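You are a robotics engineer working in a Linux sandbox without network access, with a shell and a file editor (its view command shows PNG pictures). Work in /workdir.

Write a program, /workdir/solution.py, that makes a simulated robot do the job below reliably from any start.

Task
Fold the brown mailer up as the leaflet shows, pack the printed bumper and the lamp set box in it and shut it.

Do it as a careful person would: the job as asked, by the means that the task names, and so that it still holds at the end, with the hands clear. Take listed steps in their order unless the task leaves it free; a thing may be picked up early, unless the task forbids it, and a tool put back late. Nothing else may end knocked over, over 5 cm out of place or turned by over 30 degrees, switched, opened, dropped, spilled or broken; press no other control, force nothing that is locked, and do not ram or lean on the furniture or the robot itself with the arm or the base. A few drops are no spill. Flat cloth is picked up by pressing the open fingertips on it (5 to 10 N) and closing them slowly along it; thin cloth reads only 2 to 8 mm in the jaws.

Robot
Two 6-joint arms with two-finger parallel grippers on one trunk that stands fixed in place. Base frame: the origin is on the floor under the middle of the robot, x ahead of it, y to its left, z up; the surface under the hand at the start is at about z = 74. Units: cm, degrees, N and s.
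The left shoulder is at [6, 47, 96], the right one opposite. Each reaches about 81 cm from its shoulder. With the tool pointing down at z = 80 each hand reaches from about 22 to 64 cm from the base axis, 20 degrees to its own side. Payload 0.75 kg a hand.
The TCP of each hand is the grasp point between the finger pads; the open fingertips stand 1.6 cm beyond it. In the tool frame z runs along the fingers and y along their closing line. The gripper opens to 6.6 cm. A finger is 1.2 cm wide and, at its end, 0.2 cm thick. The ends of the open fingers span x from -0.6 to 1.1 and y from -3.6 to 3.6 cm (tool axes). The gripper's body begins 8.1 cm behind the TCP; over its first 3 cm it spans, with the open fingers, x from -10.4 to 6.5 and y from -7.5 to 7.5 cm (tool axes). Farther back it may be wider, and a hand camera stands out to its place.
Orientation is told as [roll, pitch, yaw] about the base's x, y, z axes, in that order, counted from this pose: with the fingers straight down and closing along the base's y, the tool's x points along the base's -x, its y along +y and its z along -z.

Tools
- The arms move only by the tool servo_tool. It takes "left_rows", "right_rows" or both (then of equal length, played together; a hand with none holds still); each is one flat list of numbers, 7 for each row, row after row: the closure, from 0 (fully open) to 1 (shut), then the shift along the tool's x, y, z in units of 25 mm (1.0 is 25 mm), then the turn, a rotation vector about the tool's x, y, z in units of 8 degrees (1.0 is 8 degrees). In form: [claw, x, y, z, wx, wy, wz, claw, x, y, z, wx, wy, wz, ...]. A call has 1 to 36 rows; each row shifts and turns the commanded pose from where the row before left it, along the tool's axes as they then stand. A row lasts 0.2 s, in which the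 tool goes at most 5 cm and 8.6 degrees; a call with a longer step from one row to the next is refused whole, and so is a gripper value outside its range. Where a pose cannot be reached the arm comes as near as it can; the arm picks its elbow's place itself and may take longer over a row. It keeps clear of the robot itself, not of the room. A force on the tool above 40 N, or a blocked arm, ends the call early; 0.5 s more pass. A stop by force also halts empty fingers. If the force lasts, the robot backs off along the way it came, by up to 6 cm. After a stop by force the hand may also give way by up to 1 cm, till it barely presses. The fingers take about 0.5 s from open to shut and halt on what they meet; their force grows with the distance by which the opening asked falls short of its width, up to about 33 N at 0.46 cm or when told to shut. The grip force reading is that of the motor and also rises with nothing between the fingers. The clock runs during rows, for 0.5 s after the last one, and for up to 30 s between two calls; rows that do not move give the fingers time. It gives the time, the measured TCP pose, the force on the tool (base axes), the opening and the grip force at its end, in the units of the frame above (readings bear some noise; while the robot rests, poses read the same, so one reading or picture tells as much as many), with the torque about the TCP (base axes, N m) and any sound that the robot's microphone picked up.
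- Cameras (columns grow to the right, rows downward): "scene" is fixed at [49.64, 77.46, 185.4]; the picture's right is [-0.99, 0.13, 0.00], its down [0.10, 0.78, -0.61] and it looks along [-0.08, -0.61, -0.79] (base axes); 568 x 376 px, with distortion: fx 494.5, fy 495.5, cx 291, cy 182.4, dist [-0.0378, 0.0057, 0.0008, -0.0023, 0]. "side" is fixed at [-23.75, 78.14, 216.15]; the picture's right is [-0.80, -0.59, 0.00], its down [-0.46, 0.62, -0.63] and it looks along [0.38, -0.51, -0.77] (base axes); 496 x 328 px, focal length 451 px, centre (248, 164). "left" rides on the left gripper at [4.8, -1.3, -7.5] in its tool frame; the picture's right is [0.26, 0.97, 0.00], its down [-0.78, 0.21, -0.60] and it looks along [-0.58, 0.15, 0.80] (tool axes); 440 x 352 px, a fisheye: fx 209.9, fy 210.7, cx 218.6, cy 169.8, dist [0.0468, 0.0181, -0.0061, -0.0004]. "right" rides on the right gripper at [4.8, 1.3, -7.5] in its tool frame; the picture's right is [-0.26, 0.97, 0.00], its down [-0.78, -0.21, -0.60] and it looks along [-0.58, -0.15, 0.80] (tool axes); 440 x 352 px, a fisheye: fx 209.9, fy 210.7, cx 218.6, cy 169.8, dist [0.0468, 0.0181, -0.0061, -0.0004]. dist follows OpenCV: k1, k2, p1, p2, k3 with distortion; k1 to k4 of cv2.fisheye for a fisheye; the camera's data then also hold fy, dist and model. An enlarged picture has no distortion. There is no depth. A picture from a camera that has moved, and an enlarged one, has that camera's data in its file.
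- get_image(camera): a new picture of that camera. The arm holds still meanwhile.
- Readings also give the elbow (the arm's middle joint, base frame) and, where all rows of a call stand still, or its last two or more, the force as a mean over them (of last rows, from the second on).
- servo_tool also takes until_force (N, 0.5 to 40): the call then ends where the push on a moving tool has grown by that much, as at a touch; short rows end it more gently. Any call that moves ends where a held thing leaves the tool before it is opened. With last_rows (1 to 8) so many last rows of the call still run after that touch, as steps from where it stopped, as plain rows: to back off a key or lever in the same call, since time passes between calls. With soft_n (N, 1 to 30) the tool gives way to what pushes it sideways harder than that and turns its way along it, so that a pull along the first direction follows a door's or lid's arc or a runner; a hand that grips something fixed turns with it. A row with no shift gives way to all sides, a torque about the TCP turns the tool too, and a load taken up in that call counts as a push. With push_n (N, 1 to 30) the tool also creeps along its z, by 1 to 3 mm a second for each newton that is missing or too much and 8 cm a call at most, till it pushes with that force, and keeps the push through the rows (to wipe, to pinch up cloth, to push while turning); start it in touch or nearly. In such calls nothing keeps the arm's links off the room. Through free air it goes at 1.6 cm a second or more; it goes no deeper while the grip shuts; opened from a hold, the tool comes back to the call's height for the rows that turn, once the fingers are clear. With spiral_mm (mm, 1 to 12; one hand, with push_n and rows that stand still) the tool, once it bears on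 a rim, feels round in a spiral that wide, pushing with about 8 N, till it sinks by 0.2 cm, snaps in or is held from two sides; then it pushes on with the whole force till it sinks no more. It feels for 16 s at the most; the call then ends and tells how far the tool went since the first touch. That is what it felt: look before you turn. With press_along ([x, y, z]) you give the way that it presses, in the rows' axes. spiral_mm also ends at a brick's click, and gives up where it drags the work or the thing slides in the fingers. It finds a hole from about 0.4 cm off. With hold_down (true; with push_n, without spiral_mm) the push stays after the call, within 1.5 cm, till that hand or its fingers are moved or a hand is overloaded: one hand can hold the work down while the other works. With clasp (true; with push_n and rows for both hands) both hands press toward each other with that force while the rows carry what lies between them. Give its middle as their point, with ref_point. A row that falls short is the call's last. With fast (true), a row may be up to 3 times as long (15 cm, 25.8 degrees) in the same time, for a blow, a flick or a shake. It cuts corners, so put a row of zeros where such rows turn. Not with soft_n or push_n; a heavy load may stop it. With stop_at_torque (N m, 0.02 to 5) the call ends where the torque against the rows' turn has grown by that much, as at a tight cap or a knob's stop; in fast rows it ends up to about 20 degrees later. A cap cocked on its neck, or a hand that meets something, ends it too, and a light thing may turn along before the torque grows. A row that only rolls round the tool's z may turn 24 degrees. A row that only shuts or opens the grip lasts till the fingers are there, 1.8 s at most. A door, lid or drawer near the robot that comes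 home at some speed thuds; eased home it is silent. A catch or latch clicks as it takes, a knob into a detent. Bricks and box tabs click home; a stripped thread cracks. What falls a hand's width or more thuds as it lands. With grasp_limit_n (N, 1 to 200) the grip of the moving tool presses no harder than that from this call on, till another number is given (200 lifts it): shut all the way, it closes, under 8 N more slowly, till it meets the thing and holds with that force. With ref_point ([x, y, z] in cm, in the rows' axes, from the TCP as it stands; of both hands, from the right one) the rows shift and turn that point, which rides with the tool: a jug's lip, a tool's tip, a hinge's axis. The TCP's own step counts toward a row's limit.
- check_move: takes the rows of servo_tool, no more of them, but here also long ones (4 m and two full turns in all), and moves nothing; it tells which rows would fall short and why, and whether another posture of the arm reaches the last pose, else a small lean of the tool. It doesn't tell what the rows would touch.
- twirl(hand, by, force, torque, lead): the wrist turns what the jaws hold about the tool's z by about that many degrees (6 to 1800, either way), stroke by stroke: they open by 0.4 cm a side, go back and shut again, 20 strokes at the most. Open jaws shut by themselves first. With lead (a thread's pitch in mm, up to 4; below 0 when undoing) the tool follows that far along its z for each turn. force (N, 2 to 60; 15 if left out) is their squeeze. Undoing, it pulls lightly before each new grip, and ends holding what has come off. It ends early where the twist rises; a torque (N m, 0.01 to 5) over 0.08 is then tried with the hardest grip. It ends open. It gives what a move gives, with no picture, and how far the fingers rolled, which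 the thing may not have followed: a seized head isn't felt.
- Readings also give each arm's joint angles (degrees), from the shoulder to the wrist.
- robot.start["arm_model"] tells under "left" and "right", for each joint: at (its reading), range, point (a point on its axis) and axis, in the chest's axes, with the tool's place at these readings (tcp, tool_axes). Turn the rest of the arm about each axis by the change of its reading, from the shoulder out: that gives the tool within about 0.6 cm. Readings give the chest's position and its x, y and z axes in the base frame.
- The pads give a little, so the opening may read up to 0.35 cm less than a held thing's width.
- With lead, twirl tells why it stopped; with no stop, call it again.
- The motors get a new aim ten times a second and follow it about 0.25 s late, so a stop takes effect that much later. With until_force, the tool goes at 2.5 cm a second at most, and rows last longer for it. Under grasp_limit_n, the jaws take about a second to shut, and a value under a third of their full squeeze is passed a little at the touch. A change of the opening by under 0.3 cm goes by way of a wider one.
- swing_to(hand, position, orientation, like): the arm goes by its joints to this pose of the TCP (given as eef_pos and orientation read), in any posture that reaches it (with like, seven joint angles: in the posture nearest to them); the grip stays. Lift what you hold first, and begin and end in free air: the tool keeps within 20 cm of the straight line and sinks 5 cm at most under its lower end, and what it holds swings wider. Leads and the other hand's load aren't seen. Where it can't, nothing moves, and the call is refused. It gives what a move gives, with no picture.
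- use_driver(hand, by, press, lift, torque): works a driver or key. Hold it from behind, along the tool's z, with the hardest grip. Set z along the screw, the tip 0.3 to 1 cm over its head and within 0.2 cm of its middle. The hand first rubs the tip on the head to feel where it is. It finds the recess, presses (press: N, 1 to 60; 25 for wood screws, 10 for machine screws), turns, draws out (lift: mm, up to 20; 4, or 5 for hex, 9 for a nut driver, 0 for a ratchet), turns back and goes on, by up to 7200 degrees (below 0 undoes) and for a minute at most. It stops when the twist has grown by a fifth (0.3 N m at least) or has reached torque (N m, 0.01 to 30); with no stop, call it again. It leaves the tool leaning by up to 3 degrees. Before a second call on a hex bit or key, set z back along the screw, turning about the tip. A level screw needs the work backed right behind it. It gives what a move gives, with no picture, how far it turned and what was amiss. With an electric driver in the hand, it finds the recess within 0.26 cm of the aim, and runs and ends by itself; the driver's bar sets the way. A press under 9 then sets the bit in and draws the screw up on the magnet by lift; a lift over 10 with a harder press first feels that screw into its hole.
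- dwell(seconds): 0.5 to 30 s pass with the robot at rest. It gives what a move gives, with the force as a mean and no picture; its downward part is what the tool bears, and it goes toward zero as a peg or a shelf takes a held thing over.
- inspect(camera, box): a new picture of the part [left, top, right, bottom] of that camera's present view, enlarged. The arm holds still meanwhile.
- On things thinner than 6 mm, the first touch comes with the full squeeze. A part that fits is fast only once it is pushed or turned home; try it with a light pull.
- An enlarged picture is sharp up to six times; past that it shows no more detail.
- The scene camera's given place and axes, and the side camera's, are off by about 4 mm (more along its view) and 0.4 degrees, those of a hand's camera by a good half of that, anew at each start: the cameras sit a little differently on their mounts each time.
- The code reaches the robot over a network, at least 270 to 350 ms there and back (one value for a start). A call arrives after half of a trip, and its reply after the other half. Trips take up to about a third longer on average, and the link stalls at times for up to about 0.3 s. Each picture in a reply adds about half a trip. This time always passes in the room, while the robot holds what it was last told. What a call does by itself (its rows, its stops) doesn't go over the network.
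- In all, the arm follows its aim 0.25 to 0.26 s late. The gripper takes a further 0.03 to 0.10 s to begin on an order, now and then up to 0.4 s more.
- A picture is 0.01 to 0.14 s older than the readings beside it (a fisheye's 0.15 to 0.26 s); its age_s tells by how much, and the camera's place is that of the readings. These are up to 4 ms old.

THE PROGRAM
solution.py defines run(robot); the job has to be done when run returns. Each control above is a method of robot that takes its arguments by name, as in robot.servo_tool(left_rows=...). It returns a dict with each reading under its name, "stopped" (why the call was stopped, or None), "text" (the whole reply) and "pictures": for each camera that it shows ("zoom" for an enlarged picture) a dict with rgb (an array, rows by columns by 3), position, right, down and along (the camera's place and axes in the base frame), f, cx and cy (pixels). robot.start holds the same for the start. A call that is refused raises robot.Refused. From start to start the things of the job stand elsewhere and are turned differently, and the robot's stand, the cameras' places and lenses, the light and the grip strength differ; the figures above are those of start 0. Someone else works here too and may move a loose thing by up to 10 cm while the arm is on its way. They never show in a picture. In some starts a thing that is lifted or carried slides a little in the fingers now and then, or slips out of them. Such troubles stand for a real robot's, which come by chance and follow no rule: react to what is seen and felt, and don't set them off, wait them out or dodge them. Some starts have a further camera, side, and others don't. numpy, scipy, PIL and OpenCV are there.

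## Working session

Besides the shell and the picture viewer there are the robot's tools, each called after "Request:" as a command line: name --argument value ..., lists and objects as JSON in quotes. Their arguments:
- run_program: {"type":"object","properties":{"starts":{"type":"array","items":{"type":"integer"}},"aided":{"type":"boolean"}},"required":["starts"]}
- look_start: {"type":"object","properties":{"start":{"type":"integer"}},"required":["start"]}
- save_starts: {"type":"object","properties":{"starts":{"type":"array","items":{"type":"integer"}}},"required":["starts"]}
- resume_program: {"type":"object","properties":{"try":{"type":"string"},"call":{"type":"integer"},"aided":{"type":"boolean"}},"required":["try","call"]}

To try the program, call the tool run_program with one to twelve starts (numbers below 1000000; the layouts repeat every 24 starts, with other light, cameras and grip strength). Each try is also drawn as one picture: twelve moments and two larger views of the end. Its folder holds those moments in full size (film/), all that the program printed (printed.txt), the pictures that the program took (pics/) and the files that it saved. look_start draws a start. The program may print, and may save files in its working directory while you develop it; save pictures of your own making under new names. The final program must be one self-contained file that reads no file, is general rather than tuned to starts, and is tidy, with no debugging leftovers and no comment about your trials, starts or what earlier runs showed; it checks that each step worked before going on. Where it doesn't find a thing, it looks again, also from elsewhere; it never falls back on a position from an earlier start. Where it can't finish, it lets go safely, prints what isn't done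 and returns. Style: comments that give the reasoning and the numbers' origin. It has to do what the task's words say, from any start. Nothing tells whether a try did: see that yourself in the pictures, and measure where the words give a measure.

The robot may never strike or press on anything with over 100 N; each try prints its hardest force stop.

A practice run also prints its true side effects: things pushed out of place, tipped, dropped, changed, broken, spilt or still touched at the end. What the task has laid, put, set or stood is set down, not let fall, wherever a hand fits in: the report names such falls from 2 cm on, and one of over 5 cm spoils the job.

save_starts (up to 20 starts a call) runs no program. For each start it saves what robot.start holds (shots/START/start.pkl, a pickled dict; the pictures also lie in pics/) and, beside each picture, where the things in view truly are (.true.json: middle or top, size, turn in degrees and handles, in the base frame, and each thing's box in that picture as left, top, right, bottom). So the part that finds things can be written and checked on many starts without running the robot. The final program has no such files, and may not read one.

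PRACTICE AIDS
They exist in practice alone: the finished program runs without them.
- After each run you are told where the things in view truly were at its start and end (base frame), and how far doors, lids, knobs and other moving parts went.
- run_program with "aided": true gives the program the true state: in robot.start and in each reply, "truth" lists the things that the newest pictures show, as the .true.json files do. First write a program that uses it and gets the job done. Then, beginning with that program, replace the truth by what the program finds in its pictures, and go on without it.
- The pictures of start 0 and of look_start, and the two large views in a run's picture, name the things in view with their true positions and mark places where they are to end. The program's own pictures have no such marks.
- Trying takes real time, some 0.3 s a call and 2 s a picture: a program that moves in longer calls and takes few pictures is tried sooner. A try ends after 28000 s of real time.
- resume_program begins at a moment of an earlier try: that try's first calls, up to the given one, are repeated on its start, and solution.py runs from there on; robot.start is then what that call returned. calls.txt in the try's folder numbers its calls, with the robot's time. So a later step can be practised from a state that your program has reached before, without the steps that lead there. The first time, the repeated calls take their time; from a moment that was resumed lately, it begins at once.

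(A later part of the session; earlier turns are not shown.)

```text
truly, at the start (base frame, cm): brown mailer middle [34.4, 7.7, 74.1], turned -93.0 degrees; printed bumper middle [42.8, 48.3, 74.8], turned 20.0 degrees; brown mailer inside top [34.8, 7.7, 74.3], turned -93.0 degrees; lamp set box middle [38.8, -25.7, 74.9], turned -124.0 degrees; brown mailer left wall top middle [35.1, 22.7, 74.1], turned to -0.0 degrees (shut 90.0, open 0.0); brown mailer left inner wall middle [35.2, 25.8, 74.1], turned to -0.0 degrees (shut 90.0, open 0.0); brown mailer left outer wall middle [34.9, 19.4, 74.1], turned to -0.0 degrees (shut 90.0, open 0.0); brown mailer right outer wall middle [33.8, -4.0, 74.1], turned to -0.0 degrees (shut 90.0, open 0.0); brown mailer right wall top middle [33.7, -7.3, 74.1], turned to -0.0 degrees (shut 90.0, open 0.0); brown mailer left front ear middle [27.0, 18.8, 74.1], turned to -0.0 degrees (shut 90.0, open 0.0); brown mailer right back ear middle [41.8, -3.4, 74.1], turned to 0.0 degrees (shut 90.0, open 0.0); brown mailer right inner wall middle [33.5, -10.4, 74.1], turned to -0.0 degrees (shut 90.0, open 0.0); brown mailer left back ear middle [42.8, 18.0, 74.1], turned to 0.0 degrees (shut 90.0, open 0.0); brown mailer right front ear middle [26.0, -2.7, 74.1], turned to -0.0 degrees (shut 90.0, open 0.0); brown mailer back wall middle [42.4, 7.3, 74.1], turned to -0.0 degrees (shut 90.0, open 0.0); brown mailer front wall middle [26.4, 8.1, 74.1], turned to 0.0 degrees (shut 90.0, open 0.0)
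truly, at the end (base frame, cm): brown mailer middle [37.5, -0.5, 74.1], turned -88.0 degrees; printed bumper middle [35.9, -0.5, 75.1], turned -91.0 degrees; brown mailer inside top [37.9, -0.5, 74.3], turned -88.0 degrees; lamp set box middle [39.6, -3.0, 75.2], turned -89.0 degrees; brown mailer left wall top middle [37.2, 8.0, 80.0], turned to 81.8 degrees (shut 90.0, open 0.0); brown mailer left outer wall middle [37.2, 8.3, 77.1], turned to 89.6 degrees (shut 90.0, open 0.0); brown mailer right wall top middle [37.7, -9.1, 80.0], turned to 85.1 degrees (shut 90.0, open 0.0); brown mailer left inner wall middle [37.2, 7.6, 77.2], turned to 97.5 degrees (shut 90.0, open 0.0); brown mailer left lid wing middle [37.3, 7.0, 77.6], turned to 94.8 degrees (shut 90.0, open 0.0); brown mailer right front ear middle [34.8, -9.1, 76.9], turned to 89.6 degrees (shut 90.0, open 0.0); brown mailer right outer wall middle [37.7, -9.4, 77.1], turned to 89.5 degrees (shut 90.0, open 0.0); brown mailer right inner wall middle [37.7, -8.7, 77.2], turned to 94.2 degrees (shut 90.0, open 0.0); brown mailer right lid wing middle [37.8, -7.9, 77.6], turned to 99.8 degrees (shut 90.0, open 0.0); brown mailer lid middle [37.5, -0.5, 79.7], turned to 91.3 degrees (shut 90.0, open 0.0); brown mailer back wall middle [42.5, -0.4, 77.1], turned to 91.3 degrees (shut 90.0, open 0.0); brown mailer tuck flap middle [32.6, -0.7, 76.9], turned to 88.2 degrees (shut 90.0, open 0.0)
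truly, parts that move: brown mailer left wall top turns from 90 (shut) to 0 (open) degrees: -0 at the start, -0.2 to 96.6 on the way, 81.8 at the end; brown mailer left inner wall turns from 90 (shut) to 0 (open) degrees: -0 at the start, -0 to 108.9 on the way, 97.5 at the end; brown mailer left outer wall turns from 90 (shut) to 0 (open) degrees: -0 at the start, -0 to 90.9 on the way, 89.6 at the end; brown mailer right outer wall turns from 90 (shut) to 0 (open) degrees: -0 at the start, -6.5 to 91 on the way, 89.5 at the end; brown mailer right wall top turns from 90 (shut) to 0 (open) degrees: -0 at the start, -1.5 to 97.4 on the way, 85.1 at the end; brown mailer left front ear turns from 90 (shut) to 0 (open) degrees: -0 at the start, -38.9 to 172 on the way, 89.5 at the end; brown mailer right back ear turns from 90 (shut) to 0 (open) degrees: 0 at the start, -21.9 to 172 on the way, 91.2 at the end; brown mailer right inner wall turns from 90 (shut) to 0 (open) degrees: -0 at the start, -0 to 111.3 on the way, 94.2 at the end

start 46: the program ran to its end; ended at 1002 s after 478 calls; force stops 2, the hardest at 40 N; side effects: none; picture: runs/072_start46/film.png
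truly, at the start (base frame, cm): brown mailer middle [36.4, -5.0, 74.1], turned -85.0 degrees; printed bumper middle [44.6, 24.8, 74.8], turned -161.0 degrees; brown mailer inside top [36.8, -5.0, 74.3], turned -85.0 degrees; lamp set box middle [45.7, -35.9, 74.9], turned 173.0 degrees; brown mailer right wall top middle [37.7, -19.9, 74.1], turned to -0.0 degrees (shut 90.0, open 0.0); brown mailer right inner wall middle [38.0, -23.1, 74.1], turned to -0.0 degrees (shut 90.0, open 0.0); brown mailer left inner wall middle [34.8, 13.1, 74.1], turned to -0.0 degrees (shut 90.0, open 0.0); brown mailer right outer wall middle [37.4, -16.7, 74.1], turned to -0.0 degrees (shut 90.0, open 0.0); brown mailer left wall top middle [35.1, 9.9, 74.1], turned to -0.0 degrees (shut 90.0, open 0.0); brown mailer left outer wall middle [35.4, 6.7, 74.1], turned to -0.0 degrees (shut 90.0, open 0.0); brown mailer right front ear middle [29.5, -16.4, 74.1], turned to -0.0 degrees (shut 90.0, open 0.0); brown mailer left front ear middle [27.6, 5.0, 74.1], turned to -0.0 degrees (shut 90.0, open 0.0); brown mailer right back ear middle [45.2, -15.0, 74.1], turned to 0.0 degrees (shut 90.0, open 0.0); brown mailer left back ear middle [43.4, 6.4, 74.1], turned to 0.0 degrees (shut 90.0, open 0.0); brown mailer front wall middle [28.4, -5.7, 74.1], turned to 0.0 degrees (shut 90.0, open 0.0); brown mailer back wall middle [44.5, -4.3, 74.1], turned to -0.0 degrees (shut 90.0, open 0.0)
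truly, at the end (base frame, cm): brown mailer middle [38.2, 0.4, 74.1], turned -93.0 degrees; printed bumper middle [36.8, 0.3, 75.1], turned 82.0 degrees; lamp set box middle [40.2, -2.2, 75.2], turned -94.0 degrees; brown mailer left wall top middle [38.6, 8.9, 80.0], turned to 79.9 degrees (shut 90.0, open 0.0); brown mailer left outer wall middle [38.6, 9.2, 77.1], turned to 89.6 degrees (shut 90.0, open 0.0); brown mailer left front ear middle [35.4, 9.0, 77.1], turned to 89.5 degrees (shut 90.0, open 0.0); brown mailer left inner wall middle [38.6, 8.5, 77.3], turned to 99.3 degrees (shut 90.0, open 0.0); brown mailer right wall top middle [37.8, -8.1, 79.9], turned to 92.9 degrees (shut 90.0, open 0.0); brown mailer right front ear middle [34.6, -8.0, 77.1], turned to 89.9 degrees (shut 90.0, open 0.0); brown mailer right outer wall middle [37.8, -8.5, 77.1], turned to 89.5 degrees (shut 90.0, open 0.0); brown mailer right inner wall middle [37.8, -7.7, 77.1], turned to 86.4 degrees (shut 90.0, open 0.0); brown mailer right lid wing middle [38.1, -7.4, 77.6], turned to 89.1 degrees (shut 90.0, open 0.0); brown mailer right back ear middle [40.7, -8.2, 76.9], turned to 89.9 degrees (shut 90.0, open 0.0); brown mailer lid middle [38.4, 0.4, 79.7], turned to 93.0 degrees (shut 90.0, open 0.0); brown mailer tuck flap middle [33.4, 0.6, 76.9], turned to 86.3 degrees (shut 90.0, open 0.0); brown mailer front wall middle [32.8, 0.6, 77.0], turned to 84.7 degrees (shut 90.0, open 0.0)
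truly, parts that move: brown mailer right wall top turns from 90 (shut) to 0 (open) degrees: -0 at the start, -0.6 to 94 on the way, 92.9 at the end; brown mailer right inner wall turns from 90 (shut) to 0 (open) degrees: -0 at the start, -0 to 103.3 on the way, 86.4 at the end; brown mailer left inner wall turns from 90 (shut) to 0 (open) degrees: -0 at the start, -0.1 to 110.7 on the way, 99.3 at the end; brown mailer right outer wall turns from 90 (shut) to 0 (open) degrees: -0 at the start, -10.4 to 91.4 on the way, 89.5 at the end; brown mailer left wall top turns from 90 (shut) to 0 (open) degrees: -0 at the start, -0 to 92.7 on the way, 79.9 at the end; brown mailer left outer wall turns from 90 (shut) to 0 (open) degrees: -0 at the start, -0.1 to 90.7 on the way, 89.6 at the end; brown mailer right front ear turns from 90 (shut) to 0 (open) degrees: -0 at the start, -6.7 to 172 on the way, 89.9 at the end; brown mailer left front ear turns from 90 (shut) to 0 (open) degrees: -0 at the start, -39.5 to 172 on the way, 89.5 at the end
```

```bash
cd /workdir; grep -H "DONE\|UNFINISHED\|hardest" runs/072_start*/log.txt | cut -c1-120; for f in runs/072_start*/log.txt; do echo -n "$f "; grep -B1 "MARK close" $f | head -1 | sed 's/[LR][fb]e-\?[0-9]* //g' | cut -c1-100 | tr '\n' ' '; echo; done | cut -c6-260; grep "crease:\|roll:" runs/072_start0/log.txt | cut -c1-150
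```

```text
runs/072_start0/log.txt:   TEXT 99 stops so far: 1, the hardest at 40 N
runs/072_start0/log.txt:DONE
runs/072_start11/log.txt:   TEXT 95 stops so far: 1, the hardest at 40 N
runs/072_start11/log.txt:   TEXT 341 stops so far: 2, the hardest at 40 N
runs/072_start11/log.txt:UNFINISHED the left side wall has not clicked home
runs/072_start19/log.txt:DONE
runs/072_start30/log.txt:   TEXT 269 stops so far: 1, the hardest at 40 N
runs/072_start30/log.txt:DONE
runs/072_start32/log.txt:DONE
runs/072_start38/log.txt:DONE
runs/072_start40/log.txt:DONE
runs/072_start45/log.txt:DONE
runs/072_start46/log.txt:   TEXT 310 stops so far: 1, the hardest at 40 N
runs/072_start46/log.txt:   TEXT 313 stops so far: 2, the hardest at 40 N
runs/072_start46/log.txt:DONE
runs/072_start9/log.txt:DONE
072_start0/log.txt    STATE B91 F89 Li100 Lo90 Lt79 Lw93 Ri99 Ro90 Rt80 Rw100 lid91 tuck88 (array([37.6, -0.6, 74.1]),  
072_start11/log.txt 
072_start19/log.txt    STATE B91 F89 Li100 Lo90 Lt79 Lw94 Ri91 Ro90 Rt89 Rw95 lid91 tuck88 (array([37.9, -0.4, 74.1]), 2 
072_start30/log.txt    STATE B91 F89 Li92 Lo90 Lt88 Lw91 Ri97 Ro90 Rt82 Rw90 lid91 tuck88 (array([37.4, -0.8, 74.1]), 3. 
072_start32/log.txt    STATE B91 F89 Li96 Lo90 Lt83 Lw92 Ri97 Ro90 Rt82 Rw100 lid91 tuck88 (array([38.1, -0.9, 74.1]), 1 
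072_start38/log.txt    STATE B91 F89 Li96 Lo90 Lt83 Lw92 Ri97 Ro90 Rt82 Rw100 lid91 tuck88 (array([37.4, -0.7, 74.1]), 2 
072_start40/log.txt    STATE B91 F89 Li92 Lo90 Lt87 Lw92 Ri97 Ro90 Rt82 Rw95 lid91 tuck88 (array([38.2, -0.9, 74.1]), 1. 
072_start45/log.txt    STATE B91 F89 Li98 Lo90 Lt82 Lw95 Ri94 Ro90 Rt85 Rw100 lid91 tuck88 (array([37.5, -0.5, 74.1]), 2 
072_start46/log.txt    STATE B90 F85 Li99 Lo90 Lt80 Lw100 Ri86 Ro90 Rt93 Rw89 lid93 tuck86 (array([38.2,  0.4, 74.1]), - 
072_start9/log.txt    STATE B91 F89 Li95 Lo90 Lt85 Lw93 Ri93 Ro90 Rt86 Rw89 lid91 tuck88 (array([37.2, -0.8, 74.1]), 5. 
256 crease:8 |r -0.0,-16.9,4.8 e-0.0,-0.0,0.1 F-11,-2,6 w3.03 |box -0.3,-0.1 -0
257 crease:10 |r 0.2,-8.2,6.0 e0.2,-0.1,-0.2 F-9,-5,7 w3.06 |box -0.3,-0.1 -0 Ro88
258 crease:12 |r 0.6,-8.2,5.4 e0.6,0.2,1.3 F-18,-11,20 w1.88 |box -0.3,-0.1 -0 B86 Rbe111 Rfe105 Ri29 Ro91 Rt58
260 crease:14 |r 0.1,-16.9,5.7 e0.1,0.0,-0.3 F13,6,-10 w3.06 |box -0.2,0.0 -0 Rbe100 Rfe100 Ro50 Rt32
261 crease:15 |r -2.6,-21.1,12.5 e0.2,-0.1,0.0 F10,6,-5 w3.06 |box -0.2,-0.1 -0
262 roll:11 |r -1.4,-8.9,5.8 e-0.1,-0.0,0.1 F-11,-10,6 w3.60 |box -0.2,-0.1 -0 Ri38 Ro91 Rt57 !! IK r d44.1 [29, 16, 98, 14, 31, -173] [43, 31, 115, 2
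263 roll:16 |r -1.4,-7.9,5.7 e-0.0,0.1,0.3 F-11,-12,9 w1.58 |box -0.2,-0.1 -0 Rbe103 Rfe103 Ri45 Rt65
266 roll:16 |r -1.4,-8.0,5.1 e0.0,-0.0,0.1 F5,5,7 w1.52 |box -0.2,-0.1 -0 Rbe93 Rfe93 Ri63 Rt79
266 roll:16 |r -1.4,-8.0,5.1 e0.0,-0.0,0.1 F5,5,7 w1.52 |box -0.2,-0.1 -0
266 roll:16 |r -1.4,-8.0,5.1 e0.0,-0.0,0.1 F5,5,7 w1.52 |box -0.2,-0.1 -0
267 roll:16 |r -1.4,-7.9,4.5 e0.0,-0.1,0.2 F-8,-10,6 w1.94 |box -0.2,0.0 -0 Rbe90 Rfe90 Ro89 Rt82
268 roll:16 |r -1.2,-7.6,3.4 e0.2,-0.1,0.1 F-10,-12,4 w2.62 |box -0.2,0.0 -0 Ri65 Rt84
269 roll:16 |r -1.3,-7.6,2.5 e0.1,-0.0,0.1 F-3,-4,4 w2.69 |box -0.1,0.0 1 Ri71
270 roll:16 |r -1.3,-7.3,1.8 e0.1,0.1,0.0 F-8,-10,4 w2.86 |box -0.1,0.0 1 Ri69 Rt87
271 roll:20 |r -1.4,-7.6,1.6 e-0.0,0.0,-0.2 F14,16,-7 w2.52 |box -0.1,0.0 1 Ri72 Rt90
273 roll:20 |r -1.5,-7.8,1.6 e-0.1,0.1,-0.2 F14,17,-7 w2.02 |box -0.1,0.0 -0 Ri82 Rt84
273 roll:20 |r -1.5,-7.8,1.6 e-0.1,0.1,-0.2 F14,17,-7 w2.02 |box -0.1,0.0 -0
275 roll:20 |r -1.6,-7.9,1.8 e-0.2,0.2,-0.0 F-11,-8,-2 w1.64 |box -0.1,-0.1 -0 t1 Lfe99 Ri94 Rt77
275 roll:20 |r -1.6,-7.9,1.8 e-0.2,0.2,-0.0 F-11,-8,-2 w1.64 |box -0.1,-0.1 -0 t1
277 roll:20 |r -1.4,-8.2,1.9 e0.0,0.1,0.0 F12,13,-6 w1.20 |box -0.1,0.0 1 Ri104 Rt75
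277 roll:20 |r -1.4,-8.2,1.9 e0.0,0.1,0.0 F12,13,-6 w1.20 |box -0.1,0.0 1
278 roll:20 |r -1.4,-8.3,1.9 e0.0,0.3,0.1 F15,17,-1 w0.86 |box -0.1,0.0 1
279 roll:21 |r -1.4,-8.3,1.8 e0.0,0.2,1.2 F-19,-20,17 w0.94 |box -0.1,-0.1 -0 Ri100 Ro90 Rt80
280 roll:25 |r -1.5,-8.4,0.9 e-0.1,0.1,-0.3 F13,15,-7 w2.98 |box -0.1,-0.1 -0
281 roll:26 |r -1.8,-8.5,7.2 e-0.4,-0.0,-0.3 F12,13,-7 w0.00 |box -0.1,-0.1 -0
282 roll:29 |r 0.1,-8.5,7.5 e0.1,0.0,0.2 F13,15,-5 w0.00 |box -0.1,-0.1 -0
283 roll:30 |r 0.1,-8.4,6.1 e0.1,0.1,0.5 F-5,-4,10 w0.00 |box -0.1,-0.1 -0
284 roll:31 |r -1.1,-15.8,9.4 e0.3,0.2,0.4 F14,11,-4 w2.98 |box -0.1,-0.1 -0
317 crease:8 |l -0.1,17.0,4.5 e-0.1,0.1,-0.2 F2,-1,4 w3.04 |box 0.0,0.2 -1
318 crease:10 |l 0.2,8.3,5.9 e0.2,0.2,-0.3 F-13,12,8 w3.07 |box 0.0,0.3 -1 Li24 Lo91
319 crease:12 |l 0.8,8.3,5.7 e0.8,-0.1,1.6 F-18,19,24 w1.73 |box 0.3,-0.0 -3 Lfe114 Li27 Lt43
321 crease:14 |l 0.3,16.8,6.1 e0.3,-0.1,0.0 F13,-5,-9 w3.05 |box 0.3,-0.0 -3 Lfe100 Li24 Lo51 Lt31
322 crease:15 |l -2.5,20.9,12.7 e0.3,-0.1,0.2 F10,-9,-2 w3.05 |box 0.3,-0.0 -3
323 roll:11 |l -1.3,9.0,5.6 e0.1,0.0,-0.1 F-11,12,6 w3.65 |box 0.3,0.1 -2 Lfe102 Li38 Lo91 Lt58
324 roll:16 |l -1.2,8.1,5.7 e0.2,0.1,0.2 F-15,19,13 w1.71 |box 0.3,0.1 -2 Lfe113 Li46 Lt60
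325 roll:16 |l -1.1,8.1,5.4 e0.3,0.1,0.4 F-14,18,12 w1.62 |box 0.4,-0.0 -2 Li48 Lt70
326 roll:16 |l -1.0,8.1,4.4 e0.4,0.4,0.1 F-7,11,6 w1.87 |box 0.4,-0.0 -3 Lbe92 Lfe94 Li64 Lt82
327 roll:16 |l -1.1,7.7,3.2 e0.4,0.2,-0.1 F-10,15,5 w2.67 |box 0.4,-0.0 -3 Lbe90 Li60 Lt87
328 roll:16 |l -1.1,7.6,2.3 e0.3,0.1,-0.1 F-10,15,5 w2.71 |box 0.4,-0.0 -3 Lt92
329 roll:16 |l -1.3,7.6,1.5 e0.1,0.1,-0.3 F-10,13,6 w2.86 |box 0.4,-0.0 -3 Lfe92 Li64
330 roll:20 |l -1.2,7.8,1.5 e0.2,0.1,-0.4 F11,-13,-5 w2.57 |box 0.5,-0.0 -3 Lfe90 Li70 Lo89 Lt90
332 roll:20 |l -1.2,8.0,1.5 e0.2,0.1,-0.3 F14,-14,-8 w2.01 |box 0.5,-0.0 -3 Li88 Lt79
332 roll:20 |l -1.2,8.0,1.5 e0.2,0.1,-0.3 F14,-14,-8 w2.01 |box 0.5,-0.0 -3
333 roll:20 |l -1.3,8.4,1.6 e0.1,0.3,-0.2 F14,-15,-7 w1.60 |box 0.5,-0.0 -3 Li104 Lt71
335 roll:20 |l -1.4,8.4,1.7 e-0.0,0.1,-0.1 F-13,16,4 w1.20 |box 0.5,-0.0 -3 Li107
335 roll:20 |l -1.4,8.4,1.7 e-0.0,0.1,-0.1 F-13,16,4 w1.20 |box 0.5,-0.0 -3
336 roll:20 |l -1.4,8.5,1.7 e-0.0,0.0,-0.1 F11,-11,-4 w0.93 |box 0.5,-0.0 -3 Li109
337 roll:21 |l -1.3,8.6,1.6 e0.1,0.1,0.9 F-17,24,18 w0.97 |box 0.5,-0.0 -3 Li101 Lo90 Lt80
338 roll:25 |l -1.3,8.5,1.0 e0.1,-0.0,-0.2 F15,-17,-6 w3.04 |box 0.5,0.1 -3 t1
339 roll:26 |l -1.8,8.6,7.2 e-0.4,0.1,-0.3 F13,-15,-6 w0.00 |box 0.5,0.1 -3
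340 roll:29 |l 0.1,8.4,7.3 e0.1,-0.1,0.0 F14,-15,-5 w0.00 |box 0.5,0.1 -3
341 roll:30 |l 0.1,8.2,6.1 e0.1,-0.3,0.5 F-2,1,8 w0.00 |box 0.5,0.1 -3
342 roll:31 |l -1.1,15.8,9.6 e0.3,-0.2,0.6 F12,-11,-4 w2.96 |box 0.5,0.1 -3
```

```bash
cd /workdir && wc -l src/*.py
```

```text
  233 src/a_core.py
  340 src/b_see.py
  404 src/c_fold.py
  309 src/d_shut.py
  106 src/e_job.py
 1392 total
```

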